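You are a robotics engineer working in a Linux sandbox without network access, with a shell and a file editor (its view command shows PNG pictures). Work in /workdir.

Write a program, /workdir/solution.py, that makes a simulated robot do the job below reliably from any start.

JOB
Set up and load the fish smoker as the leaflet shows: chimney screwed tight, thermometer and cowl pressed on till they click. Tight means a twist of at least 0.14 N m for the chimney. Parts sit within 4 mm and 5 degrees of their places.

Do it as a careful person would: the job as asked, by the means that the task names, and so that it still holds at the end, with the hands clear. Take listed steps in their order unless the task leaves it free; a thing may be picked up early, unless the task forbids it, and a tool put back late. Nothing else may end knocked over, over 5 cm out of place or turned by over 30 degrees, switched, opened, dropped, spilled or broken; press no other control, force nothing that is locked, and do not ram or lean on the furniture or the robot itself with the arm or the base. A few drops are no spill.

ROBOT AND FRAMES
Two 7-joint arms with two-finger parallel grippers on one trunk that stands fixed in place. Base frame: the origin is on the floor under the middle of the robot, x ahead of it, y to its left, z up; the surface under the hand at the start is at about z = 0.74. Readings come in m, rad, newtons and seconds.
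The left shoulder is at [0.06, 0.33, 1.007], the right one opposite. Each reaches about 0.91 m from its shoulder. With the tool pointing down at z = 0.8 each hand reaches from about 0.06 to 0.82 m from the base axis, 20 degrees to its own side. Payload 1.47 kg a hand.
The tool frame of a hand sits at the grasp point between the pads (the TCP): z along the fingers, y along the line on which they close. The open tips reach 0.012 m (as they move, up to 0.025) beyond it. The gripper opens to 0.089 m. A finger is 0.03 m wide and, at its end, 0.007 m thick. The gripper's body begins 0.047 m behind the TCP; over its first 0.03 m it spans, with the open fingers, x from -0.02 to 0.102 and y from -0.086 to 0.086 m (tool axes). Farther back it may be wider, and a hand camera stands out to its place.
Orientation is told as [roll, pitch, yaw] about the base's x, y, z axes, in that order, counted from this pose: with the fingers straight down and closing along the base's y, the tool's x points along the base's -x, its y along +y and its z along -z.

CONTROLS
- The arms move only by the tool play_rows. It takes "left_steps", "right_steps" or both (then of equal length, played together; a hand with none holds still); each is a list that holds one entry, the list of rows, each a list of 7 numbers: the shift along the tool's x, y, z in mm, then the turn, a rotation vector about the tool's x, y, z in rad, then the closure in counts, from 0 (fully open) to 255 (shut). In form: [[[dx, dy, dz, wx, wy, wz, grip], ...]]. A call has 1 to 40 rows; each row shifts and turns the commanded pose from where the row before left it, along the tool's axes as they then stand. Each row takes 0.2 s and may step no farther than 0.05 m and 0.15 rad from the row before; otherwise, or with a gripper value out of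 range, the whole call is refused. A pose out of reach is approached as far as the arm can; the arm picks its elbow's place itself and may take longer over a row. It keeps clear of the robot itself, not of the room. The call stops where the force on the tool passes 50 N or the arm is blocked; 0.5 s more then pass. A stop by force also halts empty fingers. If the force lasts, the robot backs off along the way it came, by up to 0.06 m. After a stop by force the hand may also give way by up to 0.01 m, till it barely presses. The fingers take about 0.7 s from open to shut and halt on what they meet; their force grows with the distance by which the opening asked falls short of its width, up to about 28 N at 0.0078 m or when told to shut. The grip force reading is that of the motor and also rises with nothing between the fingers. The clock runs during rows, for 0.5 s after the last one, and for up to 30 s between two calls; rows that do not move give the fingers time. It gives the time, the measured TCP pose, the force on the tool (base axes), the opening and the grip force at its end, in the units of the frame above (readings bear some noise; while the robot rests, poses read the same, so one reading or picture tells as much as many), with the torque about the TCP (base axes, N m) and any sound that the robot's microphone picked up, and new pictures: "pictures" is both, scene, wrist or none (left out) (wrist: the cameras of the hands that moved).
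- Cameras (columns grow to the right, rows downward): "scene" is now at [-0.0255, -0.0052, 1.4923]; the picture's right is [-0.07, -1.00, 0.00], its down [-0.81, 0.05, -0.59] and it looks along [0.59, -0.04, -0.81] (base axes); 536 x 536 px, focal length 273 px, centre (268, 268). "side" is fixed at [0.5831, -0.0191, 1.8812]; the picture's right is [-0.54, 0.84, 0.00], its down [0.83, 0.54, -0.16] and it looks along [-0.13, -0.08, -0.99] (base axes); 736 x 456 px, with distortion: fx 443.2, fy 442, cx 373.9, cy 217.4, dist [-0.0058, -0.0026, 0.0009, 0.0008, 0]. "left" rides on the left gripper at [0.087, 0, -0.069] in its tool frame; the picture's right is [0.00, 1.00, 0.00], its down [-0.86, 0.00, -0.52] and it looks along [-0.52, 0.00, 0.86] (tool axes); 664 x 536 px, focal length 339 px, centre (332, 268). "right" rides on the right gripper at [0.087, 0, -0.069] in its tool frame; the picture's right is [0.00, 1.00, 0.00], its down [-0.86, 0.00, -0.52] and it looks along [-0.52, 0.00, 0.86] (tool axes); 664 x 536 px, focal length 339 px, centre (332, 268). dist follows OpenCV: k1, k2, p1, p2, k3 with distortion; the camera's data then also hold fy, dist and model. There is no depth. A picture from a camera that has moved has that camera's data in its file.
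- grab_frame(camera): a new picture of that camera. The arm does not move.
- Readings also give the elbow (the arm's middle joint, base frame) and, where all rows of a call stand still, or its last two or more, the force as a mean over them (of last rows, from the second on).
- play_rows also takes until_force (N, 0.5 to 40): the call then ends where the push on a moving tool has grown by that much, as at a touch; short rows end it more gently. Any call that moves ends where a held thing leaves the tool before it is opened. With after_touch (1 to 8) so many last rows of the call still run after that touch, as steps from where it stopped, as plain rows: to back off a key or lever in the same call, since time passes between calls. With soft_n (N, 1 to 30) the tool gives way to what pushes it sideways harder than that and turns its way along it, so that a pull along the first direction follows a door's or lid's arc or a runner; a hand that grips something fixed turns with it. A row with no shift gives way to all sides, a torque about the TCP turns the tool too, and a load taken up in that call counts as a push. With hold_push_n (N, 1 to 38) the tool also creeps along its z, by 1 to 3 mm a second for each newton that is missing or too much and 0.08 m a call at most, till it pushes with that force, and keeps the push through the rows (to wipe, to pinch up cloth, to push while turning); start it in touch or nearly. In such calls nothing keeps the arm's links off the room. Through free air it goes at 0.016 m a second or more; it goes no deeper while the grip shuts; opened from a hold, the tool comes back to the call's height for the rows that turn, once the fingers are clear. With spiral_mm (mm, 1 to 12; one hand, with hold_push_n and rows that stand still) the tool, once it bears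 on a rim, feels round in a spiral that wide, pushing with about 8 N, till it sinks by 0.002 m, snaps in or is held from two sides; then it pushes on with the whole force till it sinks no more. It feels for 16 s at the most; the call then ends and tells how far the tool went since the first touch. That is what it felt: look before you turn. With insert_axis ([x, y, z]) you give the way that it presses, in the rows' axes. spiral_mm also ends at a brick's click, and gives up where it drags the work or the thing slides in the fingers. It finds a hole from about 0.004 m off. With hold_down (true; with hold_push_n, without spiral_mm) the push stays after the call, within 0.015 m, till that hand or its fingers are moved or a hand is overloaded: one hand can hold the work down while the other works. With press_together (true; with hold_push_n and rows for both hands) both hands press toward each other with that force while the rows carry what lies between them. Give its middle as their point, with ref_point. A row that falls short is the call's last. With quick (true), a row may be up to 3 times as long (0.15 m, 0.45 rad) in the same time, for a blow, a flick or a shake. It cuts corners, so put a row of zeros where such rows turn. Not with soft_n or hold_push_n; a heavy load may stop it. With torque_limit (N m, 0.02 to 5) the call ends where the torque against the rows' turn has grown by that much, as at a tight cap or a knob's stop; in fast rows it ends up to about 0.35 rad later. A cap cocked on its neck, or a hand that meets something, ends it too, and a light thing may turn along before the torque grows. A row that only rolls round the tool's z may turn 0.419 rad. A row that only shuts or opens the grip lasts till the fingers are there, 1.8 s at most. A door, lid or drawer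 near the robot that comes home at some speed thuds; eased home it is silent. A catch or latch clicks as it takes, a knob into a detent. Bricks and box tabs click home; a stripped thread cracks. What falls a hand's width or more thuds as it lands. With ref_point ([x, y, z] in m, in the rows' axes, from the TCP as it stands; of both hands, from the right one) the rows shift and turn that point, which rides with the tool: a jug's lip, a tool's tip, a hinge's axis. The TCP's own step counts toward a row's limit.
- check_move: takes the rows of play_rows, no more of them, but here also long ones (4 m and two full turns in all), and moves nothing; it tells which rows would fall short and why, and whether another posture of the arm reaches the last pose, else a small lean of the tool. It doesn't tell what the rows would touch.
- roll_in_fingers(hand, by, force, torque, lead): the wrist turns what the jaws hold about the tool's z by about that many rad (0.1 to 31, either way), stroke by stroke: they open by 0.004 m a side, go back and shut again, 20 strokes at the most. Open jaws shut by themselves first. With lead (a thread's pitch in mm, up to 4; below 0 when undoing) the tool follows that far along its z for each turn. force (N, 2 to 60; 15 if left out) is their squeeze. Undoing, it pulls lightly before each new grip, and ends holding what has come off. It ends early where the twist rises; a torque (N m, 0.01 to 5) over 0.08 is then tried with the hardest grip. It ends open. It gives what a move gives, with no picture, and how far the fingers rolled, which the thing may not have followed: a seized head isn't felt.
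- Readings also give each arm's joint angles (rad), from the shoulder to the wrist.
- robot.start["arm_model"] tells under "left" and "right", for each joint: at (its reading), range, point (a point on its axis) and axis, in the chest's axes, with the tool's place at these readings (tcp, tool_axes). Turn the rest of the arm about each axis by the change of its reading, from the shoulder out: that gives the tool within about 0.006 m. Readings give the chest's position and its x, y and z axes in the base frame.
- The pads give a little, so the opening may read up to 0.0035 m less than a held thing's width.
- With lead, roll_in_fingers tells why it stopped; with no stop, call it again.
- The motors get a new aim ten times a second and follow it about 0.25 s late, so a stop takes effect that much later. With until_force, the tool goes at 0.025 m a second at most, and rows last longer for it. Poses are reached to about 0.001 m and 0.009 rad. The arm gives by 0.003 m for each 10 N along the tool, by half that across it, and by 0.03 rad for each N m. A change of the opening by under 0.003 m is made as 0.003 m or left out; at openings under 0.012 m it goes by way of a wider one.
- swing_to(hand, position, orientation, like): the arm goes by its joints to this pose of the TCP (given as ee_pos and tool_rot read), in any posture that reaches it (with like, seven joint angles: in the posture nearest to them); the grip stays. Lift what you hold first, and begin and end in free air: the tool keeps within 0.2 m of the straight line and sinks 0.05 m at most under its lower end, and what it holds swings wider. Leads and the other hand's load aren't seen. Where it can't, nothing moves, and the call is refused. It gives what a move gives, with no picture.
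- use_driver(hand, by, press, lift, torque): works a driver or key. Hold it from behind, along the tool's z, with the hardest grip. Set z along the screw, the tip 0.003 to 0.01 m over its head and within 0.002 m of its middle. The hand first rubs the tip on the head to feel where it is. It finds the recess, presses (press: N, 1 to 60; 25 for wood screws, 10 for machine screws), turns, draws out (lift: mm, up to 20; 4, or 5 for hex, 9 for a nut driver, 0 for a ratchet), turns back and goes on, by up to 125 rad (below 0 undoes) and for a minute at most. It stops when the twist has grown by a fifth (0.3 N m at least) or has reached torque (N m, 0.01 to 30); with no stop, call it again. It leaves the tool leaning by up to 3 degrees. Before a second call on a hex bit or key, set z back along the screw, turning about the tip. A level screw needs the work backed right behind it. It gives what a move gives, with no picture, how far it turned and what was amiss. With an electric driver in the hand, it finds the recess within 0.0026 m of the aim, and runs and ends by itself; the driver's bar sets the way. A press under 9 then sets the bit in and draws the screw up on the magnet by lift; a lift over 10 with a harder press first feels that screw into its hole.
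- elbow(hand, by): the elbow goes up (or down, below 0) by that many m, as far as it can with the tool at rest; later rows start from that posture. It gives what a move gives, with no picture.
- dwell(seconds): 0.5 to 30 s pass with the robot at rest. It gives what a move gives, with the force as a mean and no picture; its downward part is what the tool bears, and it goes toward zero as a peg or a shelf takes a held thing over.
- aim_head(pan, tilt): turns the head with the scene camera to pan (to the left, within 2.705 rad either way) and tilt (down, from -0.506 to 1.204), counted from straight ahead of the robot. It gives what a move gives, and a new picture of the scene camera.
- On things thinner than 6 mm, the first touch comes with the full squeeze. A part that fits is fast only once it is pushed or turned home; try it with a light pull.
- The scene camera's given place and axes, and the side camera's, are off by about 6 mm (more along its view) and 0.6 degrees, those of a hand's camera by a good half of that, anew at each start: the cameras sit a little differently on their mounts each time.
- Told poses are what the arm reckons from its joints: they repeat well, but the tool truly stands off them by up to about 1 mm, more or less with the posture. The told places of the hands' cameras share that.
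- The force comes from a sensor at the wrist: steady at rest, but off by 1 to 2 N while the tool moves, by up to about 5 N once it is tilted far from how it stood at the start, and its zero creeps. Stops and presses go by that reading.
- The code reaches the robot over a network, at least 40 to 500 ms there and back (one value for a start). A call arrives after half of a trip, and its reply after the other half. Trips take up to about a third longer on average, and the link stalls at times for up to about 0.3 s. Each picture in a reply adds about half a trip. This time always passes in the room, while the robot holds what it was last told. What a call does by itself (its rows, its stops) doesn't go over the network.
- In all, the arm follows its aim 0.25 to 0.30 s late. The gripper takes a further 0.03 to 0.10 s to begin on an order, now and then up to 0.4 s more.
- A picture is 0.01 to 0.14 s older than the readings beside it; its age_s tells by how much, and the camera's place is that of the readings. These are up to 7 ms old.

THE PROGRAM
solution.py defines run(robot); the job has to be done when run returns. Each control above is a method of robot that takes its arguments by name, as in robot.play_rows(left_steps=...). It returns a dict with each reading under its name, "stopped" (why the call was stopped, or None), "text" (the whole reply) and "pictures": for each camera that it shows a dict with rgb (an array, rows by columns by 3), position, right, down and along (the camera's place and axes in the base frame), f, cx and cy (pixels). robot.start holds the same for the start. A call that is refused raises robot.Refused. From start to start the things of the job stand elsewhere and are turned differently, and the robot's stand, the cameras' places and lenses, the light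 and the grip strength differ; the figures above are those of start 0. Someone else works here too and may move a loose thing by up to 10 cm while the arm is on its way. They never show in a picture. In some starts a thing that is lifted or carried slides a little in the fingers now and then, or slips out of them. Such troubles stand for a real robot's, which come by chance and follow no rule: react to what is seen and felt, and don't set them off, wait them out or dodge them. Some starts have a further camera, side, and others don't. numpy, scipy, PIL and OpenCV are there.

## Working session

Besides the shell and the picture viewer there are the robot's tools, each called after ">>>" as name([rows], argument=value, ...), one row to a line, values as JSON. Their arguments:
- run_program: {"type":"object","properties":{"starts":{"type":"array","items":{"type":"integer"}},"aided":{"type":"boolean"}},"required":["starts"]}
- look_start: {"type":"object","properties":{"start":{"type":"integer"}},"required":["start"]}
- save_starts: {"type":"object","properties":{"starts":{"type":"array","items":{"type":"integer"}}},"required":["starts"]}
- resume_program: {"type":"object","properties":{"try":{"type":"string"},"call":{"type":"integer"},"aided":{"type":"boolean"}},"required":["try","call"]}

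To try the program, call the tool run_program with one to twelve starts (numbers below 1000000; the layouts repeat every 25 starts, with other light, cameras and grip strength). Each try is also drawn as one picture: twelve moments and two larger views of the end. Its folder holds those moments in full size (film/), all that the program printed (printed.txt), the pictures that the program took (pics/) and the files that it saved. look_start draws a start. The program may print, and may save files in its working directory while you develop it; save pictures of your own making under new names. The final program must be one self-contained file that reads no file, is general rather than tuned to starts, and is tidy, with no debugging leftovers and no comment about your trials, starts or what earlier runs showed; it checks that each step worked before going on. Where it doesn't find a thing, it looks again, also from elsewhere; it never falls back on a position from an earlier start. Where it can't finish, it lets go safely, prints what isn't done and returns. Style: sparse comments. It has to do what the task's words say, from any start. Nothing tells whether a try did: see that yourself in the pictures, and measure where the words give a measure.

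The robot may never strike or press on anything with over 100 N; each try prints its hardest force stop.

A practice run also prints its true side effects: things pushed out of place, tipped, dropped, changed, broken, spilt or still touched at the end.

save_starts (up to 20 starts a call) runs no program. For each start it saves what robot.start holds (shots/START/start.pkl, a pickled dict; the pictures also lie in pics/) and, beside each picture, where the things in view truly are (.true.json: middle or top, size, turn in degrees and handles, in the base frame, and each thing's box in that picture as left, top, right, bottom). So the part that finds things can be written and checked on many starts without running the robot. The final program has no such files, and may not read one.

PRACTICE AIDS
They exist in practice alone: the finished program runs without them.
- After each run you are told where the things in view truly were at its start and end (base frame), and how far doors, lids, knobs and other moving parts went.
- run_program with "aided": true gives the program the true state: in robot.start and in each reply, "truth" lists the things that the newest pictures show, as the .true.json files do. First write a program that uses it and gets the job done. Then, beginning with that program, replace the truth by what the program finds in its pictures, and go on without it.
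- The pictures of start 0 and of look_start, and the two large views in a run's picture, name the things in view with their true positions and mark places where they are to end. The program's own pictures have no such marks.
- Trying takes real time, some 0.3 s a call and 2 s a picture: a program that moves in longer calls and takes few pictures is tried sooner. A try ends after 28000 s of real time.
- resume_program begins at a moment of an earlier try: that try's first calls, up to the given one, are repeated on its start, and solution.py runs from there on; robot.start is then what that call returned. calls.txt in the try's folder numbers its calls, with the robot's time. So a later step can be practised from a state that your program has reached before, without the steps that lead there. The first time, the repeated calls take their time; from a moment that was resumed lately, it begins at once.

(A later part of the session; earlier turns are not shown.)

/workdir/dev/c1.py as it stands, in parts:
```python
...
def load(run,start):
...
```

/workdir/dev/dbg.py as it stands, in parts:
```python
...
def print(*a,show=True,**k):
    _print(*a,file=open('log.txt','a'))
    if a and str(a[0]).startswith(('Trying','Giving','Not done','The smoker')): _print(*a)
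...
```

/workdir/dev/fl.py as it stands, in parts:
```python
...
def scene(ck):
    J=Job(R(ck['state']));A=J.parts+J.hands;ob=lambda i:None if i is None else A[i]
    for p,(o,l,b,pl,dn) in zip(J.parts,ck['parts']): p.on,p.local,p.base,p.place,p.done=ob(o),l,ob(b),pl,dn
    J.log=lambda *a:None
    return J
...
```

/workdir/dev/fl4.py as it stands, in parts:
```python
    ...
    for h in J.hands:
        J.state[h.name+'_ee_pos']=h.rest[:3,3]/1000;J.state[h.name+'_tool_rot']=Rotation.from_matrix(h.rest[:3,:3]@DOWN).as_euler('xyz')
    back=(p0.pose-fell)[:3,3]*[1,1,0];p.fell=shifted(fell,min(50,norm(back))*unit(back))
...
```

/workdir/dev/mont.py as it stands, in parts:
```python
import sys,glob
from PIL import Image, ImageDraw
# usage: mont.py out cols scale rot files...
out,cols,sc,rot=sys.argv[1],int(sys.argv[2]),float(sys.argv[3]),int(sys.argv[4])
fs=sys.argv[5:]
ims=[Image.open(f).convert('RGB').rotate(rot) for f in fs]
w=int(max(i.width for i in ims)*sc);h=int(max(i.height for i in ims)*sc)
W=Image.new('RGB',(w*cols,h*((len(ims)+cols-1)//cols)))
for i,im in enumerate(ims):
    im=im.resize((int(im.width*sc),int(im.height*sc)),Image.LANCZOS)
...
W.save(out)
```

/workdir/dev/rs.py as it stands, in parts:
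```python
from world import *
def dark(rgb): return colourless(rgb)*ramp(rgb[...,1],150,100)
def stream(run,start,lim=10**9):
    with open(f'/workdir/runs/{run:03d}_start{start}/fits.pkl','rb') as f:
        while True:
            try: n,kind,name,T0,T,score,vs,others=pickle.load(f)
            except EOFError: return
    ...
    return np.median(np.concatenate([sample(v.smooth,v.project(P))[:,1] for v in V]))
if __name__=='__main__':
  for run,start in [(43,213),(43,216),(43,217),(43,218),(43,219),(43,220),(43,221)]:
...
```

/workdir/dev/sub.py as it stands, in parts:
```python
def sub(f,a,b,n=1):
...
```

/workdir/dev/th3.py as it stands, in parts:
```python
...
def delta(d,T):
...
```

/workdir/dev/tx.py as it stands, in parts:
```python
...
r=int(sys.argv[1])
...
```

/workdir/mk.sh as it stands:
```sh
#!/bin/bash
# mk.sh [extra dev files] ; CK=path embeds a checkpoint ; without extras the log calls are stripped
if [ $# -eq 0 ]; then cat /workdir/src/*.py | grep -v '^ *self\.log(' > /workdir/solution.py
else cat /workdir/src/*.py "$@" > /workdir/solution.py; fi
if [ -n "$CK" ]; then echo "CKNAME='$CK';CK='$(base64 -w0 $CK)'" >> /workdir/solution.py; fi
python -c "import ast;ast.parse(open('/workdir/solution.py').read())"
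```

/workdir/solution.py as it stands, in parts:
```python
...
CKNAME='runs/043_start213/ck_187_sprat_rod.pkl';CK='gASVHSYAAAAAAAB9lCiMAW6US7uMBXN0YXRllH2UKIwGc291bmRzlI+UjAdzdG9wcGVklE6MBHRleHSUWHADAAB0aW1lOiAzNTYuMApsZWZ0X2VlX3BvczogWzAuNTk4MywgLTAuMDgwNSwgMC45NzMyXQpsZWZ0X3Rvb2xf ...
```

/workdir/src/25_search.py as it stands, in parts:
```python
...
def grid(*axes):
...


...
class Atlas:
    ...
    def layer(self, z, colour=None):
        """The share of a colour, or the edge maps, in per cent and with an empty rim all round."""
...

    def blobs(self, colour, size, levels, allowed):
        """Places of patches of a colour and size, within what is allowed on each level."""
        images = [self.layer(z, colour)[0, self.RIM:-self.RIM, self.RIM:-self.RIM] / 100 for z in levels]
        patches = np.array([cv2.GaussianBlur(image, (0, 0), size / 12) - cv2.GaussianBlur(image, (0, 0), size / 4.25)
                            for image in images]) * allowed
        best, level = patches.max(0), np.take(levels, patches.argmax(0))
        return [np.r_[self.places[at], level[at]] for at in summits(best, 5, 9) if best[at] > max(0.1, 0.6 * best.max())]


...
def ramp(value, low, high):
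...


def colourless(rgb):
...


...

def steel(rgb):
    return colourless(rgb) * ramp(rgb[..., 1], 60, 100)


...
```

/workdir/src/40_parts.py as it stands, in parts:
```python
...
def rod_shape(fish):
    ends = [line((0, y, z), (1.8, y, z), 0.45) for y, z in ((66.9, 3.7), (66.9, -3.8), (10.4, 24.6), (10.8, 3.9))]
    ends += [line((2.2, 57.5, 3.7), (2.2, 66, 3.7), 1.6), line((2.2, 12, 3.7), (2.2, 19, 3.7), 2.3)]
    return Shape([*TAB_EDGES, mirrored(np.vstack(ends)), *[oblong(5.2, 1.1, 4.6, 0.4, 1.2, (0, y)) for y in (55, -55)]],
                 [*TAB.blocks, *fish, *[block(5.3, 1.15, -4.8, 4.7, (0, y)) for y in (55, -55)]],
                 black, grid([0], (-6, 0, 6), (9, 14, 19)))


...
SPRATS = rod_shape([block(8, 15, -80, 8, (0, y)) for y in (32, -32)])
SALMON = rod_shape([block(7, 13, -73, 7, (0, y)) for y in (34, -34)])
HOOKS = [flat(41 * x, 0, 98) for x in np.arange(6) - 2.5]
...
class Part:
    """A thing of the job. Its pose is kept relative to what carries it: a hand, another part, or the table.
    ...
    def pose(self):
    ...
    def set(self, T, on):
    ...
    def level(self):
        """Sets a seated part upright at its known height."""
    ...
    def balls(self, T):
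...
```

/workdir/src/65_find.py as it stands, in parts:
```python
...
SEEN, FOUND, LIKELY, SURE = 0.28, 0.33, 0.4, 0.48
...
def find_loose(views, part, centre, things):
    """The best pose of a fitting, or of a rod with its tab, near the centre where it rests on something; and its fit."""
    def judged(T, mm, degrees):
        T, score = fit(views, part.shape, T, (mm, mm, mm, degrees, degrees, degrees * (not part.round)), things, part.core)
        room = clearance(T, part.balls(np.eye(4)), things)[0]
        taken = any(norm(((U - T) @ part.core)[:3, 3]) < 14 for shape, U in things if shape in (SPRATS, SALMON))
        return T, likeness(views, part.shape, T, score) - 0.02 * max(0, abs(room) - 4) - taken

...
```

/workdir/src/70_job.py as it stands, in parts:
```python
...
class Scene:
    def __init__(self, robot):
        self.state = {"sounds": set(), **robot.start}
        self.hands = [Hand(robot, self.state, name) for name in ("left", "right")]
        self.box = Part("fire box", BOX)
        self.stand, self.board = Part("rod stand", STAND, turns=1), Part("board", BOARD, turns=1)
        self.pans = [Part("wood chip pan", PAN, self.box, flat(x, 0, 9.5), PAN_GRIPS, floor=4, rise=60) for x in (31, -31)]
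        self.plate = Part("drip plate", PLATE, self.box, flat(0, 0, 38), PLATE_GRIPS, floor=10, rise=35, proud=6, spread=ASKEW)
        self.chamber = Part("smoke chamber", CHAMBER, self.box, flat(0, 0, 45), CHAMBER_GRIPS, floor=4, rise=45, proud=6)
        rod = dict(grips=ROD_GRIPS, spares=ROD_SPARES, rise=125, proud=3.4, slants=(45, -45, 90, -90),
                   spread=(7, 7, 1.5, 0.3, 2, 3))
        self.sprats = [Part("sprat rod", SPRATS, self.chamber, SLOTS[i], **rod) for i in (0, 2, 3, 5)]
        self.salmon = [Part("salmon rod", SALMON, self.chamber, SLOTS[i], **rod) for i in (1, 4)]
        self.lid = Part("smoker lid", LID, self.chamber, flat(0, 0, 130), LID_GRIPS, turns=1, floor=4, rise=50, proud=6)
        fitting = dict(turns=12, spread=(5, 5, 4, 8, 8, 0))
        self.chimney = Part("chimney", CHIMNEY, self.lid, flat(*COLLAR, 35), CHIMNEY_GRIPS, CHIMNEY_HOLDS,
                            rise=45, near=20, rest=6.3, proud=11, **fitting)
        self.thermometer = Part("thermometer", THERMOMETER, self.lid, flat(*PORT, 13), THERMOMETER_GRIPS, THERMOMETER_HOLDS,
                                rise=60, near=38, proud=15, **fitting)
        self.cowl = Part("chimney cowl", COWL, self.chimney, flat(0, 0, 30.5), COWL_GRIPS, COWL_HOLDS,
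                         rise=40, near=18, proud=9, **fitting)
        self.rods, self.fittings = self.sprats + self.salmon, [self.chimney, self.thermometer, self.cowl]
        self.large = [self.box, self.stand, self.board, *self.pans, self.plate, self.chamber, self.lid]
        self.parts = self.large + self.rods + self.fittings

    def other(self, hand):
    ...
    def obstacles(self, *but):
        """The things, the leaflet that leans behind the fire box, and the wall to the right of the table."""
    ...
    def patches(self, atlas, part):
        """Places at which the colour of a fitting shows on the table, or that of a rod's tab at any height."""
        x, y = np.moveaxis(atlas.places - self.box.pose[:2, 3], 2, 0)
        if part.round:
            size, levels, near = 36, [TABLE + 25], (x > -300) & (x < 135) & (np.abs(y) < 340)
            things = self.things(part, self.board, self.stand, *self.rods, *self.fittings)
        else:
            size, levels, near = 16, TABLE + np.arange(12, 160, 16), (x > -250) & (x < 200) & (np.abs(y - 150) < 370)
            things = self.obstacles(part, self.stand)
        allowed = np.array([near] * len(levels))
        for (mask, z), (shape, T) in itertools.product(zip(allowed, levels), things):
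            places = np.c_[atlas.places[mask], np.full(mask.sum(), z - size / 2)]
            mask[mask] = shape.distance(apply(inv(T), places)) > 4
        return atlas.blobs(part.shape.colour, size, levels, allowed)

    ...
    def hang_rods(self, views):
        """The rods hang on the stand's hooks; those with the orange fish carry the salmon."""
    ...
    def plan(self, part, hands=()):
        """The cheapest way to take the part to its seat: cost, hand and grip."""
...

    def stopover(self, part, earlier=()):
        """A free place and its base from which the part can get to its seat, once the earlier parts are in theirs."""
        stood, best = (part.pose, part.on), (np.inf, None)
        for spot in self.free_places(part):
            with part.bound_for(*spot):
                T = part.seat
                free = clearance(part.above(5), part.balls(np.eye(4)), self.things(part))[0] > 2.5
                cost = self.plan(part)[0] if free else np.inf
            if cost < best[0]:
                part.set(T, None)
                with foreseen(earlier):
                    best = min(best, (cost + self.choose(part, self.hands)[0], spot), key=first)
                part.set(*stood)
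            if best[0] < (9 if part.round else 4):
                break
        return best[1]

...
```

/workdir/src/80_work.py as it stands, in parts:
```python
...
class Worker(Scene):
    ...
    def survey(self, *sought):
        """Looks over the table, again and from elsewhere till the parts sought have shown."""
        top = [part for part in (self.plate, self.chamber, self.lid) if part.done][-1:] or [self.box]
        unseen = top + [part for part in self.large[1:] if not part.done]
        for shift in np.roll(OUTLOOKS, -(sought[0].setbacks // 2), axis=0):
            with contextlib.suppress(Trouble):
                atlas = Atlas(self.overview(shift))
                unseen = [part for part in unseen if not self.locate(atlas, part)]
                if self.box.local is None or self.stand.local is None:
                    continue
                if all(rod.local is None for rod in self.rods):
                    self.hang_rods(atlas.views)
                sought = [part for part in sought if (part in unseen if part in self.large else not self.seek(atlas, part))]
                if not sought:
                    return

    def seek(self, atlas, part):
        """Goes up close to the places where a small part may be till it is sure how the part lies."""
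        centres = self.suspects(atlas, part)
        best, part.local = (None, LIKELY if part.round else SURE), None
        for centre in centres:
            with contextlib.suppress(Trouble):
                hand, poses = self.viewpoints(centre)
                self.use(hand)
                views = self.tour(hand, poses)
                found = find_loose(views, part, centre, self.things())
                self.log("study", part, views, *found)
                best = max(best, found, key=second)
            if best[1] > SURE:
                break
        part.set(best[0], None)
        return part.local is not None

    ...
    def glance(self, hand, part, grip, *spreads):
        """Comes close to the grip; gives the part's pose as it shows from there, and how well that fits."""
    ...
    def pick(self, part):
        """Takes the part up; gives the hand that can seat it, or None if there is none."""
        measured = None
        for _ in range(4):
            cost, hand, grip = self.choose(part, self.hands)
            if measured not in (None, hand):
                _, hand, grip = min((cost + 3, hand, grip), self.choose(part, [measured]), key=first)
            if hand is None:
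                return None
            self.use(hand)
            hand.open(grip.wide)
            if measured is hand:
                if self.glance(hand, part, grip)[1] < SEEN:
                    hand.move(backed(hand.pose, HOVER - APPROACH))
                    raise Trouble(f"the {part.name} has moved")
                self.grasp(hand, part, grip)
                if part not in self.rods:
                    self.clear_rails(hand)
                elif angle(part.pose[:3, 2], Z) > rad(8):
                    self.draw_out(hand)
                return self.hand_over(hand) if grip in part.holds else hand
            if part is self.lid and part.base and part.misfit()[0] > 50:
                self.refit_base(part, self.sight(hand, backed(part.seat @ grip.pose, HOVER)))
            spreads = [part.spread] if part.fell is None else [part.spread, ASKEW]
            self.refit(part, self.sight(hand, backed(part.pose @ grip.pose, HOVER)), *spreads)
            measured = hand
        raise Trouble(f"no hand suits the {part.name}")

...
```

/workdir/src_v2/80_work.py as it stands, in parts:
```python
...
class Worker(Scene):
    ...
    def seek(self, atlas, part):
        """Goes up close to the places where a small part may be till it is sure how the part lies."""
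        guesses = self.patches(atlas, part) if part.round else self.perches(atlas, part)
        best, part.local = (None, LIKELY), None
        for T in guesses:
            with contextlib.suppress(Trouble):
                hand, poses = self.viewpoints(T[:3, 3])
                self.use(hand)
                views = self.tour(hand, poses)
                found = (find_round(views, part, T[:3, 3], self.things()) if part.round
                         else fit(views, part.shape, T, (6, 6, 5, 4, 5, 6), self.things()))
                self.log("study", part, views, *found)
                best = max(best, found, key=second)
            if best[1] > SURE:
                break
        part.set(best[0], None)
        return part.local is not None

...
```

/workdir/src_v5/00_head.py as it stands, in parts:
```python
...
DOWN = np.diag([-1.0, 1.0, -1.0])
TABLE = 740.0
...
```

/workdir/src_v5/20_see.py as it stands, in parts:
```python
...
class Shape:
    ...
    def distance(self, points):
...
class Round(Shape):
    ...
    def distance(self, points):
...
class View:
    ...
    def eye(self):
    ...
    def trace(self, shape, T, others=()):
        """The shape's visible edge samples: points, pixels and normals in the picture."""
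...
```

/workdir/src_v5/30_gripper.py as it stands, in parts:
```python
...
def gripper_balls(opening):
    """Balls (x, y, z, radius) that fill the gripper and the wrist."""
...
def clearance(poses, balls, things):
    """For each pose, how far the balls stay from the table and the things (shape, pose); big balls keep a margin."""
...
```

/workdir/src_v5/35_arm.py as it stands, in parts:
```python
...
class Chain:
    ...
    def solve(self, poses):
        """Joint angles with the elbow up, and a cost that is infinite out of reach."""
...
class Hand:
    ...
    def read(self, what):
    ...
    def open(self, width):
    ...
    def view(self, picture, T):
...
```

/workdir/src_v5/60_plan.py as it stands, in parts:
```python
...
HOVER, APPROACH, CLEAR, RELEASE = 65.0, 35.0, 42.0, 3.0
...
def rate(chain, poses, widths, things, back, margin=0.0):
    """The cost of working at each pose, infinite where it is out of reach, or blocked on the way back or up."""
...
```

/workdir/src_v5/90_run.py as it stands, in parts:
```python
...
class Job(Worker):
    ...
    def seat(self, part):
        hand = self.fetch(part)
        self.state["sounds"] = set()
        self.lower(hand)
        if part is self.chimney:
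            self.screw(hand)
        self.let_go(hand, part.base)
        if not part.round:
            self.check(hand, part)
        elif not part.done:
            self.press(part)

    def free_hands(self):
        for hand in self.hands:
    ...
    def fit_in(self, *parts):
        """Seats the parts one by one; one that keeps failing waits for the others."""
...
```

```bash
cd /workdir; python - <<'E'
exec(open('/workdir/dev/sub.py').read())
sub('src/25_search.py','''    def blobs(self, colour, size, levels, allowed):
        """Places of patches of a colour and size, within what is allowed on each level."""
        images = [self.layer(z, colour)[0, self.RIM:-self.RIM, self.RIM:-self.RIM] / 100 for z in levels]
''','''    def blobs(self, colour, size, levels, allowed, earlier):
        """Places of patches of a colour and size, within what is allowed on each level; those count less
        that an earlier atlas shows too."""
        images = [self.layer(z, colour) - (0.4 * earlier.layer(z, colour) if earlier else 0) for z in levels]
        images = [np.maximum(image[0, self.RIM:-self.RIM, self.RIM:-self.RIM], 0) / 100 for image in images]
''')
sub('src/25_search.py','''def steel(rgb):''','''def dark(rgb):
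    return colourless(rgb) * ramp(rgb[..., 1], 130, 90)


def steel(rgb):''')
sub('src/40_parts.py','''                 black, grid([0], (-6, 0, 6), (9, 14, 19)))''','''                 dark, grid([0], (-6, 0, 6), (9, 14, 19)))''')
sub('src/70_job.py','''            size, levels, near = 36, [TABLE + 25], (x > -300) & (x < 135) & (np.abs(y) < 340)
''','''            size, levels, near = 36, [TABLE + 25], (x > -300) & (x < 135) & (np.abs(y) < 340)
''')
sub('src/70_job.py','(x > -250) & (x < 200) & (np.abs(y - 150) < 370)','(x > -300) & (x < 200) & (np.abs(y - 150) < 370)')
sub('src/70_job.py','return atlas.blobs(part.shape.colour, size, levels, allowed)','return atlas.blobs(part.shape.colour, size, levels, allowed, None if part.round else self.first_atlas)')
sub('src/70_job.py','''        self.parts = self.large + self.rods + self.fittings
''','''        self.parts, self.first_atlas = self.large + self.rods + self.fittings, None
''')
sub('src/80_work.py','''                    self.hang_rods(atlas.views)
''','''                    self.hang_rods(atlas.views)
                    self.first_atlas = atlas
''')
sub('src/65_find.py','''        room = clearance(T, part.balls(np.eye(4)), things)[0]
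        taken = any(norm(((U - T) @ part.core)[:3, 3]) < 14 for shape, U in things if shape in (SPRATS, SALMON))
''','''        if not part.round:
            shown = np.mean([len(view.trace(part.shape, T, things)[0]) for view in views]) / len(part.shape.edges)
            score *= min(1, shown / 0.75) ** 0.5
        room = clearance(T, part.balls(np.eye(4)), things)[0]
        taken = any(shape.distance((inv(U) @ T @ part.core)[:3, 3]) < 3 for shape, U in things if shape in (SPRATS, SALMON))
''')
E
cd dev; cat > rs2.py <<'E'
from rs import *
class P: pass
J=Scene.__new__(Scene)
W={213:(12,25,48,76,88),216:(46,66,74,93),217:(62,74),218:(15,38,65,70,76,100,109,137),219:(27,41,80,90,93,105),220:(14,),221:(12,73)}
for start,ns in W.items():
    for n,S,T,score,V,O in stream(43,start,max(ns)):
        if n not in ns: continue
        part=Part('r',S);t=time.time();U,s=find_loose(V,part,(T@part.core)[:3,3]+(3,-3,2),O)
        print(start,n,round(score,2),'->',round(s,2),delta(T,U).round(),round(time.time()-t),flush=True)
E
python rs2.py
```

```text
213 12 0.51 -> 0.51 [ 0. -0.  0.  0.  0.  0.] 6
213 25 0.59 -> 0.59 [-0.  0.  0.  0. -0.  0.] 6
213 48 0.42 -> 0.37 [-12.  17.   1.  -1.   0.  20.] 6
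213 76 0.39 -> 0.34 [  -1.    6.    0.   -4.    7. -148.] 6
213 88 0.43 -> 0.37 [ 1.  8. -0.  0.  6. -1.] 6
216 46 0.49 -> 0.19 [-20.   6.  33. -96.  57. -76.] 6
216 66 0.41 -> 0.09 [ -22.   -9.   27. -110.   -1. -113.] 6
216 74 0.62 -> 0.64 [ 0.  0. -0.  0. -0.  0.] 6
216 93 0.36 -> 0.34 [ 11.  20.   2.  -1.  -1. 167.] 6
217 62 0.66 -> 0.66 [-1. -0. -0. -0.  1.  0.] 6
217 74 0.64 -> 0.63 [-0. -0. -0.  0.  1. -0.] 6
218 15 0.37 -> 0.59 [ -2.   0.  -3.   3. -11.  -4.] 6
218 38 0.46 -> 0.17 [-26.   7.   4. 125.  17. 120.] 6
218 65 0.5 -> 0.35 [ -16.   -1.    8.   -0.   -8. -162.] 6
218 70 0.38 -> 0.35 [  3.   5.  -1.  -2.  18. -10.] 6
218 76 0.46 -> 0.21 [ -1.   1.  25.  23. -91. -13.] 6
218 100 0.55 -> 0.41 [ -7.  -2.  -4.  -2. -10.  10.] 6
218 109 0.44 -> 0.3 [15. -7.  1. -0. -8. 14.] 6
218 137 0.43 -> 0.33 [   8.   -5.    0.   20.   11. -124.] 6
219 27 0.72 -> 0.57 [  -0.   -0.    0.   -2.    0. -180.] 6
219 41 0.55 -> 0.61 [-0.  0. -0. -0.  0.  0.] 6
219 80 0.39 -> 0.36 [  2.  33.  17. 137.  -2.   8.] 6
219 90 0.44 -> 0.35 [19. -3. -1.  3.  2. 35.] 6
219 93 0.55 -> 0.65 [-0. -0.  0.  0.  0.  0.] 6
219 105 0.54 -> 0.6 [-3. -0.  1. -0.  8. -3.] 6
220 14 0.67 -> 0.67 [-0.  0. -0. -0. -0.  0.] 6
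221 12 0.62 -> 0.62 [-0.  0. -0.  0. -0.  0.] 6
221 73 0.62 -> 0.62 [-0. -0.  0. -0.  1.  0.] 6
```

```bash
cd /workdir; python - <<'E'
exec(open('/workdir/dev/sub.py').read())
sub('src/80_work.py','(None, LIKELY if part.round else SURE), None','(None, LIKELY), None')
E
cat > dev/only.py <<'E'
CASES={'217':(685,174),'218':(710,178),'219':(682,228),'216':(672,153)}
def _x(J):
    z0=CASES[CKNAME.split('start')[1][:3]];p=min(J.rods,key=lambda r:norm(r.pose[:2,3]-z0));p.setbacks=1
    if '219' in CKNAME: p.set(J.stand.pose@HOOKS[1],None)
    J.fit_in(p)
Job.assemble=_x
E
python dev/tx.py 43 217 111 118 | cut -c1-150;python dev/tx.py 43 218 114 121 | cut -c1-150; grep -n -B3 -A2 "DROP sprat rod row 8" runs/043_start219/log.txt | cut -c1-120; CK=runs/043_start217/ck_098_smoke_chamber.pkl ./mk.sh dev/dbg.py dev/only.py
```

```text
111 play_ r [0.6856,0.1743,0.8682] [-0.011,0.611,-3.124] [0.1,0.2,-0.5] 0.0059 
112 play_ r [0.6739,0.0702,1.0413] [-0.01,0.613,-3.135] [0.1,0.4,-0.4] 0.0161 
113 play_ r [0.6739,0.0704,1.0409] [-0.009,0.611,-3.135] [0.0,0.4,-0.5] 0.0 
115 play_ r [0.6739,0.0704,1.0409] [-0.009,0.611,-3.135] [0.0,0.4,-0.5] 0.0141 
116 play_ r [0.6495,0.0704,1.0752] [-0.009,0.611,-3.135] [0.2,0.3,-0.4] 0.0141 
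117 play_ r [0.5329,-0.0341,1.0752] [-0.009,0.611,-3.135] [0.2,0.3,-0.4] 0.0141 
118 swing r [0.3,-0.4399,1.0797] [-0.002,0.002,3.138] [0.1,-0.1,-0.2] 0.0141 
114 play_ l [0.7106,0.178,0.8682] [-0.014,0.602,-3.122] [-0.3,-0.3,-0.3] 0.0061 
115 play_ l [0.699,0.0525,1.0131] [-0.005,0.606,3.128] [0.3,0.2,-1.0] 0.016 
116 play_ l [0.6986,0.0516,1.0123] [-0.005,0.606,3.126] [-0.2,-0.3,-0.5] 0.0 
118 play_ l [0.6986,0.0516,1.0123] [-0.005,0.606,3.126] [-0.2,-0.3,-0.4] 0.0147 
119 play_ l [0.6749,0.0516,1.0469] [-0.005,0.606,3.126] [-0.3,0.1,-0.4] 0.0147 
120 play_ l [0.5823,0.1072,1.0698] [-0.005,0.606,3.126] [-0.4,0.0,-0.3] 0.0147 
121 swing l [0.2997,0.44,1.0803] [0.002,0.0,3.14] [0.0,-0.2,-0.3] 0.0147 
129-1725/721 42 fit sprat [ 0.  -0.2 -1.4  0.1  0.1 -0. ] 0.66
130-1731/725 43 glance sprat [-0.2  0.1  0.4  0.4  0.1 -0. ] 0.67
131-1738/728 grip sprat left 6.0 26.9 short 0.8 lean 25 [-1.1  0.4  0.8] [-0.   0.4  0.2  1.9 -0.5  0.4  0.6]
132:DROP sprat rod row 8 from [682.  228.  870.6] hand now [ 661.9   28.7 1042.5] {'thud'}
133-Trying again: dropped on purpose.
134-1793/758 locate chamber (array([ 662.2, -138.5,  783.5]), -156) 0.43
```

>>> resume_program(try="043_start217", call=117)

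```text
start 217: the program ran to its end; ended at 708 s after 247 calls; force stops 0; side effects: none; picture: runs/045_start217/film.png
truly, at the start (base frame, m): fire box middle [0.655, -0.154, 0.767], turned -91.0 degrees; drip plate middle [0.498, 0.218, 0.765], turned 133.0 degrees; smoke chamber middle [0.71, -0.456, 0.811], turned -91.0 degrees; wood chip pan middle [0.491, 0.068, 0.755], turned -89.0 degrees; wood chip pan middle [0.573, 0.07, 0.755], turned -89.0 degrees; sprat rod middle [0.693, 0.256, 0.81], turned -89.0 degrees; salmon rod middle [0.697, 0.092, 0.814], turned -89.0 degrees; sprat rod middle [0.694, 0.215, 0.81], turned -89.0 degrees; sprat rod middle [0.695, 0.174, 0.81], turned -89.0 degrees; salmon rod middle [0.698, 0.051, 0.814], turned -89.0 degrees; sprat rod middle [0.696, 0.133, 0.81], turned -89.0 degrees; smoker lid middle [0.538, -0.452, 0.764], turned -91.0 degrees; thermometer middle [0.413, -0.09, 0.762], turned 100.0 degrees; chimney middle [0.502, -0.134, 0.778], turned -92.0 degrees; chimney cowl middle [0.474, -0.21, 0.766], turned 75.0 degrees; fittings holder middle [0.502, -0.134, 0.763], turned -92.0 degrees
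truly, at the end (base frame, m): fire box middle [0.655, -0.154, 0.767], turned -91.0 degrees; drip plate middle [0.498, 0.218, 0.765], turned 133.0 degrees; smoke chamber middle [0.655, -0.155, 0.852], turned -91.0 degrees; wood chip pan middle [0.491, 0.068, 0.755], turned -89.0 degrees; wood chip pan middle [0.573, 0.07, 0.755], turned -89.0 degrees; sprat rod middle [0.693, 0.256, 0.81], turned -89.0 degrees; salmon rod middle [0.697, 0.092, 0.814], turned -89.0 degrees; sprat rod middle [0.694, 0.215, 0.81], turned -89.0 degrees; sprat rod middle [0.656, -0.17, 0.86], turned 89.0 degrees; salmon rod middle [0.698, 0.051, 0.814], turned -89.0 degrees; sprat rod middle [0.696, 0.133, 0.81], turned -89.0 degrees; smoker lid middle [0.538, -0.452, 0.764], turned -91.0 degrees; thermometer middle [0.413, -0.09, 0.762], turned 100.0 degrees; chimney middle [0.502, -0.134, 0.778], turned -92.0 degrees; chimney cowl middle [0.474, -0.21, 0.766], turned 75.0 degrees
Trying again: the sprat rod has moved.
Trying again: the sprat rod has moved.
Not done: wood chip pan, wood chip pan, drip plate, smoker lid, sprat rod, sprat rod, sprat rod, salmon rod, salmon rod, chimney, thermometer, chimney cowl
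```

```bash
cd /workdir; grep -v locate runs/045_start217/log.txt | cut -c1-170; python dev/mont.py /tmp/m.jpg 3 0.7 0 runs/045_start217/f00[2356]_*.jpg runs/045_start217/f01[01]*.jpg; CK=runs/043_start218/ck_099_smoke_chamber.pkl ./mk.sh dev/dbg.py dev/only.py
```

```text
295/140 1 study sprat (array([678.9, 180.7, 863.9]), [0.96, 0.25, 0.14]) 0.09
336/158 2 study sprat (array([453.1, 186.6, 755.5]), [0.73, 0.68, -0.01]) -0.01
373/174 3 study sprat (array([689.2,  52.5, 864.4]), [0.01, -0.98, 0.18]) 0.62
399/184 4 fit sprat [ 0.4 -0.4 -1.2 -0.1 -1.6  0.6] 0.46
404/188 5 glance sprat [ 0. -0.  0. -0. -0.  0.] 0.0
Trying again: the sprat rod has moved.
485/231 6 study sprat (array([689.4,  52.5, 864.1]), [0.01, -0.98, 0.19]) 0.62
509/241 7 fit sprat [ 0.7 -0.1 -1.3  0.1 -2.4  0.5] 0.49
514/245 8 glance sprat [-0.  0.  0.  0.  0.  0.] 0.0
Trying again: the sprat rod has moved.
596/288 9 study sprat (array([689.1,  52.4, 864.5]), [0.01, -0.99, 0.15]) 0.63
620/298 10 fit sprat [ 0.6 -0.5 -1.   0.2 -2.9  0.5] 0.5
626/302 11 glance sprat [-0.9  0.2 -0.2  0.4  3.2 -0. ] 0.55
632/305 grip sprat right 22.0 27.6 short 0.4 lean 24 [-0.8 -0.9  0.4] [0.2 0.9 0.3 1.  0.1 1.1 1.9]
647/311 12 held sprat [-0.2 -0.2 -0.8 -0.5 -0.   0.4] 0.59
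647/311 13 fit chamber [-0.7 -0.9 -0.7  0.   0.2  0. ] 0.56
654/314 14 held sprat [-0.1  0.2  0.4 -0.   4.4  0. ] 0.67
654/314 15 fit chamber [ 0.2  0.1 -0.9 -0.1  0.1  0. ] 0.6
659/316 down sprat [ 0.8  0.6 -0.4] [0.2, 0.15, 0.2] [-1.3 -0.9  1.2] stopped in row 16 (right hand): the forc
671/324 16 fit sprat [ 0.8 -1.8  0.1  0.5  1.1 -0.1] 0.58
676/328 17 glance sprat [-0.  -0.3 -0.7 -0.3  0.9 -0. ] 0.53
682/331 grip sprat right 5.9 27.3 short -0.3 lean 1 [-0.5 -0.6  0.4] [ 0.7  0.7 -0.4  1.3  0.3  1.2  0.3]
684/333 18 held sprat [ 0.1 -0.7 -1.2 -1.  -0.2  0.2] 0.55
684/333 19 fit chamber [ 0.4  0.4 -1.1  0.1  0.  -0.1] 0.57
692/336 20 held sprat [ 0.  -0.2 -0.2 -0.1 -0.   0. ] 0.54
692/336 21 fit chamber [ 0.3 -0.1 -1.1  0.  -0.  -0. ] 0.52
697/338 down sprat [ 0.7  0.1 -1.6] [-0.2, 0.31, 0.11] [-0.6 -0.7  0.7] stopped in row 18 (right hand): the forc
702/343 22 fit chamber [-0.4  0.2 -1.1  0.1  0.1 -0. ] 0.55
702/343 23 fit sprat [-0.7  0.7 -0.1  0.1  2.1 -0.3] 0.56
702/343 misfit sprat [1.3 0.3 2.2]
Not done: wood chip pan, wood chip pan, drip plate, smoker lid, sprat rod, sprat rod, sprat rod, salmon rod, salmon rod, chimney, thermometer, chimney cowl
```

View /tmp/m.jpg

```text
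read_image /tmp/m.jpg failed: ret.returncode=1, ret.stderr=b'convert: the picture is 4182x750 pixels; each side may be at most 4096\n'
```

```bash
cd /workdir; python dev/mont.py /tmp/m.jpg 3 0.7 0 runs/045_start217/f00[58]_*.jpg runs/045_start217/f01[1246]*.jpg
```

```text
(no output)
```

View /tmp/m.jpg

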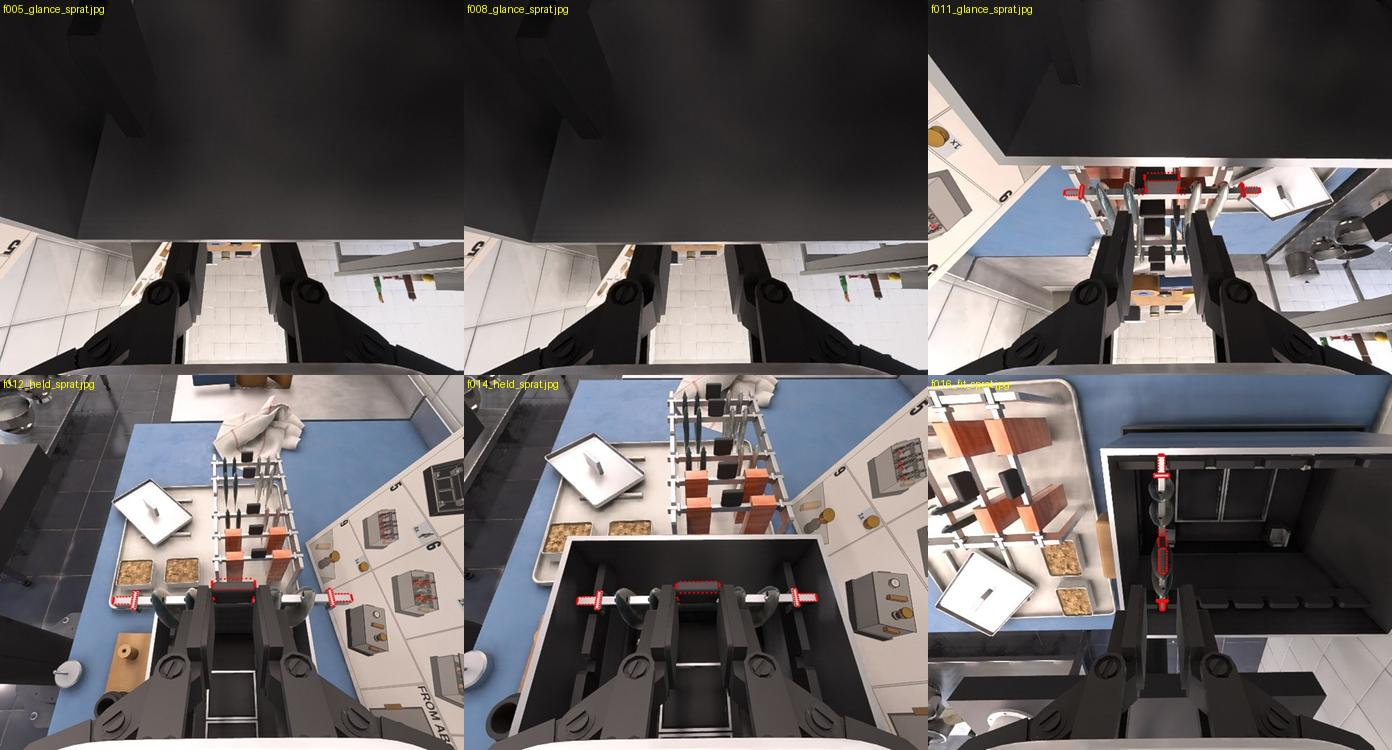

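>>> resume_program(try="043_start218", call=120)

```text
start 218: the program ran to its end; ended at 900 s after 270 calls; force stops 0; side effects: none; picture: runs/046_start218/film.png
truly, at the start (base frame, m): fire box middle [0.689, -0.184, 0.767], turned -93.0 degrees; drip plate middle [0.526, 0.152, 0.765], turned 2.0 degrees; smoke chamber middle [0.731, -0.515, 0.811], turned -91.0 degrees; wood chip pan middle [0.517, 0.032, 0.755], turned -88.0 degrees; wood chip pan middle [0.599, 0.034, 0.755], turned -88.0 degrees; sprat rod middle [0.719, 0.219, 0.81], turned -88.0 degrees; salmon rod middle [0.723, 0.056, 0.814], turned -88.0 degrees; sprat rod middle [0.72, 0.178, 0.81], turned -88.0 degrees; sprat rod middle [0.721, 0.137, 0.81], turned -88.0 degrees; salmon rod middle [0.724, 0.015, 0.814], turned -88.0 degrees; sprat rod middle [0.722, 0.097, 0.81], turned -88.0 degrees; smoker lid middle [0.559, -0.512, 0.764], turned -91.0 degrees; thermometer middle [0.504, -0.045, 0.769], turned 173.0 degrees; chimney middle [0.464, -0.164, 0.757], turned -40.0 degrees; chimney cowl middle [0.531, -0.302, 0.762], turned -22.0 degrees; shrimp jar middle [0.623, 0.828, 0.762], turned -80.0 degrees
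truly, at the end (base frame, m): fire box middle [0.689, -0.184, 0.767], turned -93.0 degrees; drip plate middle [0.526, 0.152, 0.765], turned 2.0 degrees; smoke chamber middle [0.69, -0.184, 0.852], turned -93.0 degrees; wood chip pan middle [0.517, 0.032, 0.755], turned -88.0 degrees; wood chip pan middle [0.599, 0.034, 0.755], turned -88.0 degrees; sprat rod middle [0.719, 0.219, 0.81], turned -88.0 degrees; salmon rod middle [0.723, 0.056, 0.814], turned -88.0 degrees; sprat rod middle [0.692, -0.167, 0.86], turned 87.0 degrees; sprat rod middle [0.721, 0.137, 0.81], turned -88.0 degrees; salmon rod middle [0.724, 0.015, 0.814], turned -88.0 degrees; sprat rod middle [0.722, 0.097, 0.81], turned -88.0 degrees; smoker lid middle [0.555, -0.512, 0.764], turned -91.0 degrees; thermometer middle [0.504, -0.045, 0.768], turned 173.0 degrees; chimney middle [0.464, -0.164, 0.757], turned -40.0 degrees; chimney cowl middle [0.531, -0.302, 0.762], turned -22.0 degrees
Trying again: no grip takes the sprat rod to its place.
Trying again: no grip takes the sprat rod to its place.
Trying again: no grip takes the sprat rod to its place.
Trying again: no grip takes the sprat rod to its place.
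Not done: wood chip pan, wood chip pan, drip plate, smoker lid, sprat rod, sprat rod, sprat rod, salmon rod, salmon rod, chimney, thermometer, chimney cowl
```

```bash
cd /workdir; grep -v locate runs/046_start218/log.txt | cut -c1-170
```

```text
314/139 1 study sprat (array([742. , 166.3, 830.3]), [-0.25, -0.48, 0.84]) 0.18
346/152 2 study sprat (array([713.9, 134. , 858. ]), [0.0, -0.79, 0.61]) 0.59
Trying again: no grip takes the sprat rod to its place.
456/193 3 study sprat (array([713.6, 133.7, 857.9]), [0.0, -0.8, 0.61]) 0.6
Trying again: no grip takes the sprat rod to its place.
566/234 4 study sprat (array([713.8, 133.6, 857.8]), [0.0, -0.79, 0.61]) 0.63
Trying again: no grip takes the sprat rod to its place.
674/273 5 study sprat (array([713.9, 133.5, 857.8]), [0.0, -0.79, 0.61]) 0.63
Trying again: no grip takes the sprat rod to its place.
784/312 6 study sprat (array([713.4, 134. , 858.2]), [-0.0, -0.9, 0.44]) 0.63
812/322 7 fit sprat [ 6.9  0.2 -0.6 -0.4 -2.9  0.2] 0.4
818/326 8 glance sprat [ 0.1 -0.4 -0.3  0.2  0.4 -0. ] 0.42
824/329 grip sprat right 22.1 28.7 short -0.7 lean 52 [0.7 0.7 0.2] [ 0.3  1.1  0.3  0.9  0.8  0.9 -1.6]
839/335 9 held sprat [-0.6  0.2  2.7  0.5  1.4  0.1] 0.39
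839/335 10 fit chamber [-0.2 -0.2 -0.5  0.   0.3  0.1] 0.69
846/338 11 held sprat [-5.8 -0.  -3.4  0.3 10.1 -0.5] 0.65
846/338 12 fit chamber [ 0.3 -0.2 -0.9 -0.   0.2  0. ] 0.65
852/340 down sprat [0.3 0.2 0.2] [-0.12, -0.04, -0.21] [ 0.5 -0.5  0.8] stopped in row 15 (right hand): the forc
864/348 13 fit sprat [ 0.5 -1.  -0.5 -0.1  2.1  0.1] 0.69
869/352 14 glance sprat [ 0.1 -0.1 -0.   0.3  0.2  0. ] 0.67
875/355 grip sprat right 6.1 26.8 short -0.3 lean 15 [0.8 0.2 0.8] [ 0.5  0.4 -0.4  1.7  0.2  0.8  0.1]
877/357 15 held sprat [-0.1  0.2  0.6  0.3  0.2  0.3] 0.59
877/357 16 fit chamber [ 0.7 -0.5 -1.3 -0.1  0.  -0.1] 0.62
884/360 17 held sprat [ 0.   0.1  0.5  0.3 -0.1 -0.3] 0.57
884/360 18 fit chamber [ 0.1  0.2 -1.3 -0.1 -0.   0. ] 0.57
890/362 down sprat [ 0.1 -0.1  1.1] [0.48, -0.52, 0.16] [ 0.6 -0.3  1.1] stopped in row 16 (right hand): the forc
895/367 19 fit chamber [ 0.  -0.1 -1.2 -0.1  0.1  0. ] 0.6
895/367 20 fit sprat [-0.5  0.2  0.4  0.5  2.1 -0.1] 0.66
895/367 misfit sprat [0.8 1.3 2.2]
Not done: wood chip pan, wood chip pan, drip plate, smoker lid, sprat rod, sprat rod, sprat rod, salmon rod, salmon rod, chimney, thermometer, chimney cowl
```

```bash
cd /workdir; python - <<'E'
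exec(open('/workdir/dev/sub.py').read())
sub('src/80_work.py','if self.glance(hand, part, grip)[1] < SEEN:','if 0 < self.glance(hand, part, grip)[1] < SEEN:')
E
cd dev; cat > rp.py <<'E'
from rs import *
from fl import scene
def setup(run,start,k,n,z0,frun=None):
    J=scene(pickle.load(open(glob.glob(f'/workdir/runs/{run:03d}_start{start}/ck_{k:03d}_*')[0],'rb')))
    for h in J.hands:
        J.state[h.name+'_ee_pos']=h.rest[:3,3]/1000;J.state[h.name+'_tool_rot']=Rotation.from_matrix(h.rest[:3,:3]@DOWN).as_euler('xyz')
    p=min(J.rods,key=lambda r:norm(r.pose[:2,3]-z0));T=[x[2] for x in stream(frun or run,start,n) if x[0]==n][0];p.set(T,None);return J,p
def report(J,p):
    for h in J.hands:
        for G in (p.grips,p.spares):
            poses=np.array([p.pose@g.pose for g in G]);O=J.obstacles(p)
            room=[clearance(T,gripper_balls(g.wide),O)[0] for T,g in zip(poses,G)]
            c=rate(h.chain,poses,[g.wide for g in G],O,HOVER);r=h.chain.solve(poses)[1]
            print(h.name,[(round(T[2,2],1),round(a),round(b,1),round(d,1)) for T,a,b,d in zip(poses,room,r,c) if T[2,2]<-0.45])
    t=time.time();print('direct',J.plan(p)[0],'stopover',J.stopover(p) is not None,round(time.time()-t))
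if __name__=='__main__':
    np.set_printoptions(legacy='1.25')
    J,p=setup(43,218,99,2,(710,178),46);report(J,p)
E
python rp.py
```

```text
left [(-0.6, -3, inf, inf), (-0.6, -5, inf, inf), (-0.6, -4, inf, inf), (-0.5, -2, inf, inf), (-0.6, -2, 5.0, inf), (-0.5, 0, 0.2, inf), (-0.6, -3, inf, inf), (-0.6, -2, 4.6, inf), (-0.5, -1, 0.1, inf), (-0.5, -1, 0.1, inf), (-0.6, -5, inf, inf), (-0.5, -5, inf, inf)]
left [(-0.8, 8, inf, inf), (-0.9, 7, inf, inf), (-1.0, 6, 1.0, inf), (-1.0, 3, 0.1, 1.7), (-0.8, 3, 0.0, 1.3), (-0.8, 8, inf, inf), (-0.9, 7, inf, inf), (-1.0, 6, 1.0, inf), (-1.0, 3, 0.1, 1.7), (-0.8, 3, 0.0, 1.3)]
right [(-0.6, -3, inf, inf), (-0.6, -5, inf, inf), (-0.6, -4, inf, inf), (-0.5, -2, inf, inf), (-0.6, -2, 1.8, inf), (-0.5, 0, 1.6, inf), (-0.6, -3, 1.0, inf), (-0.6, -2, 0.2, inf), (-0.5, -1, 0.8, inf), (-0.5, -1, 1.5, inf), (-0.6, -5, inf, inf), (-0.5, -5, inf, inf)]
right [(-0.8, 8, 4.4, 3.7), (-0.9, 7, inf, inf), (-1.0, 6, inf, inf), (-1.0, 3, inf, inf), (-0.8, 3, inf, inf), (-0.8, 8, 4.4, 4.2), (-0.9, 7, inf, inf), (-1.0, 6, inf, inf), (-1.0, 3, inf, inf), (-0.8, 3, inf, inf)]
direct inf stopover False 39
```

```bash
cd /workdir; cp -r src src_v6; ./mk.sh dev/dbg.py
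```

```text
(no output)
```

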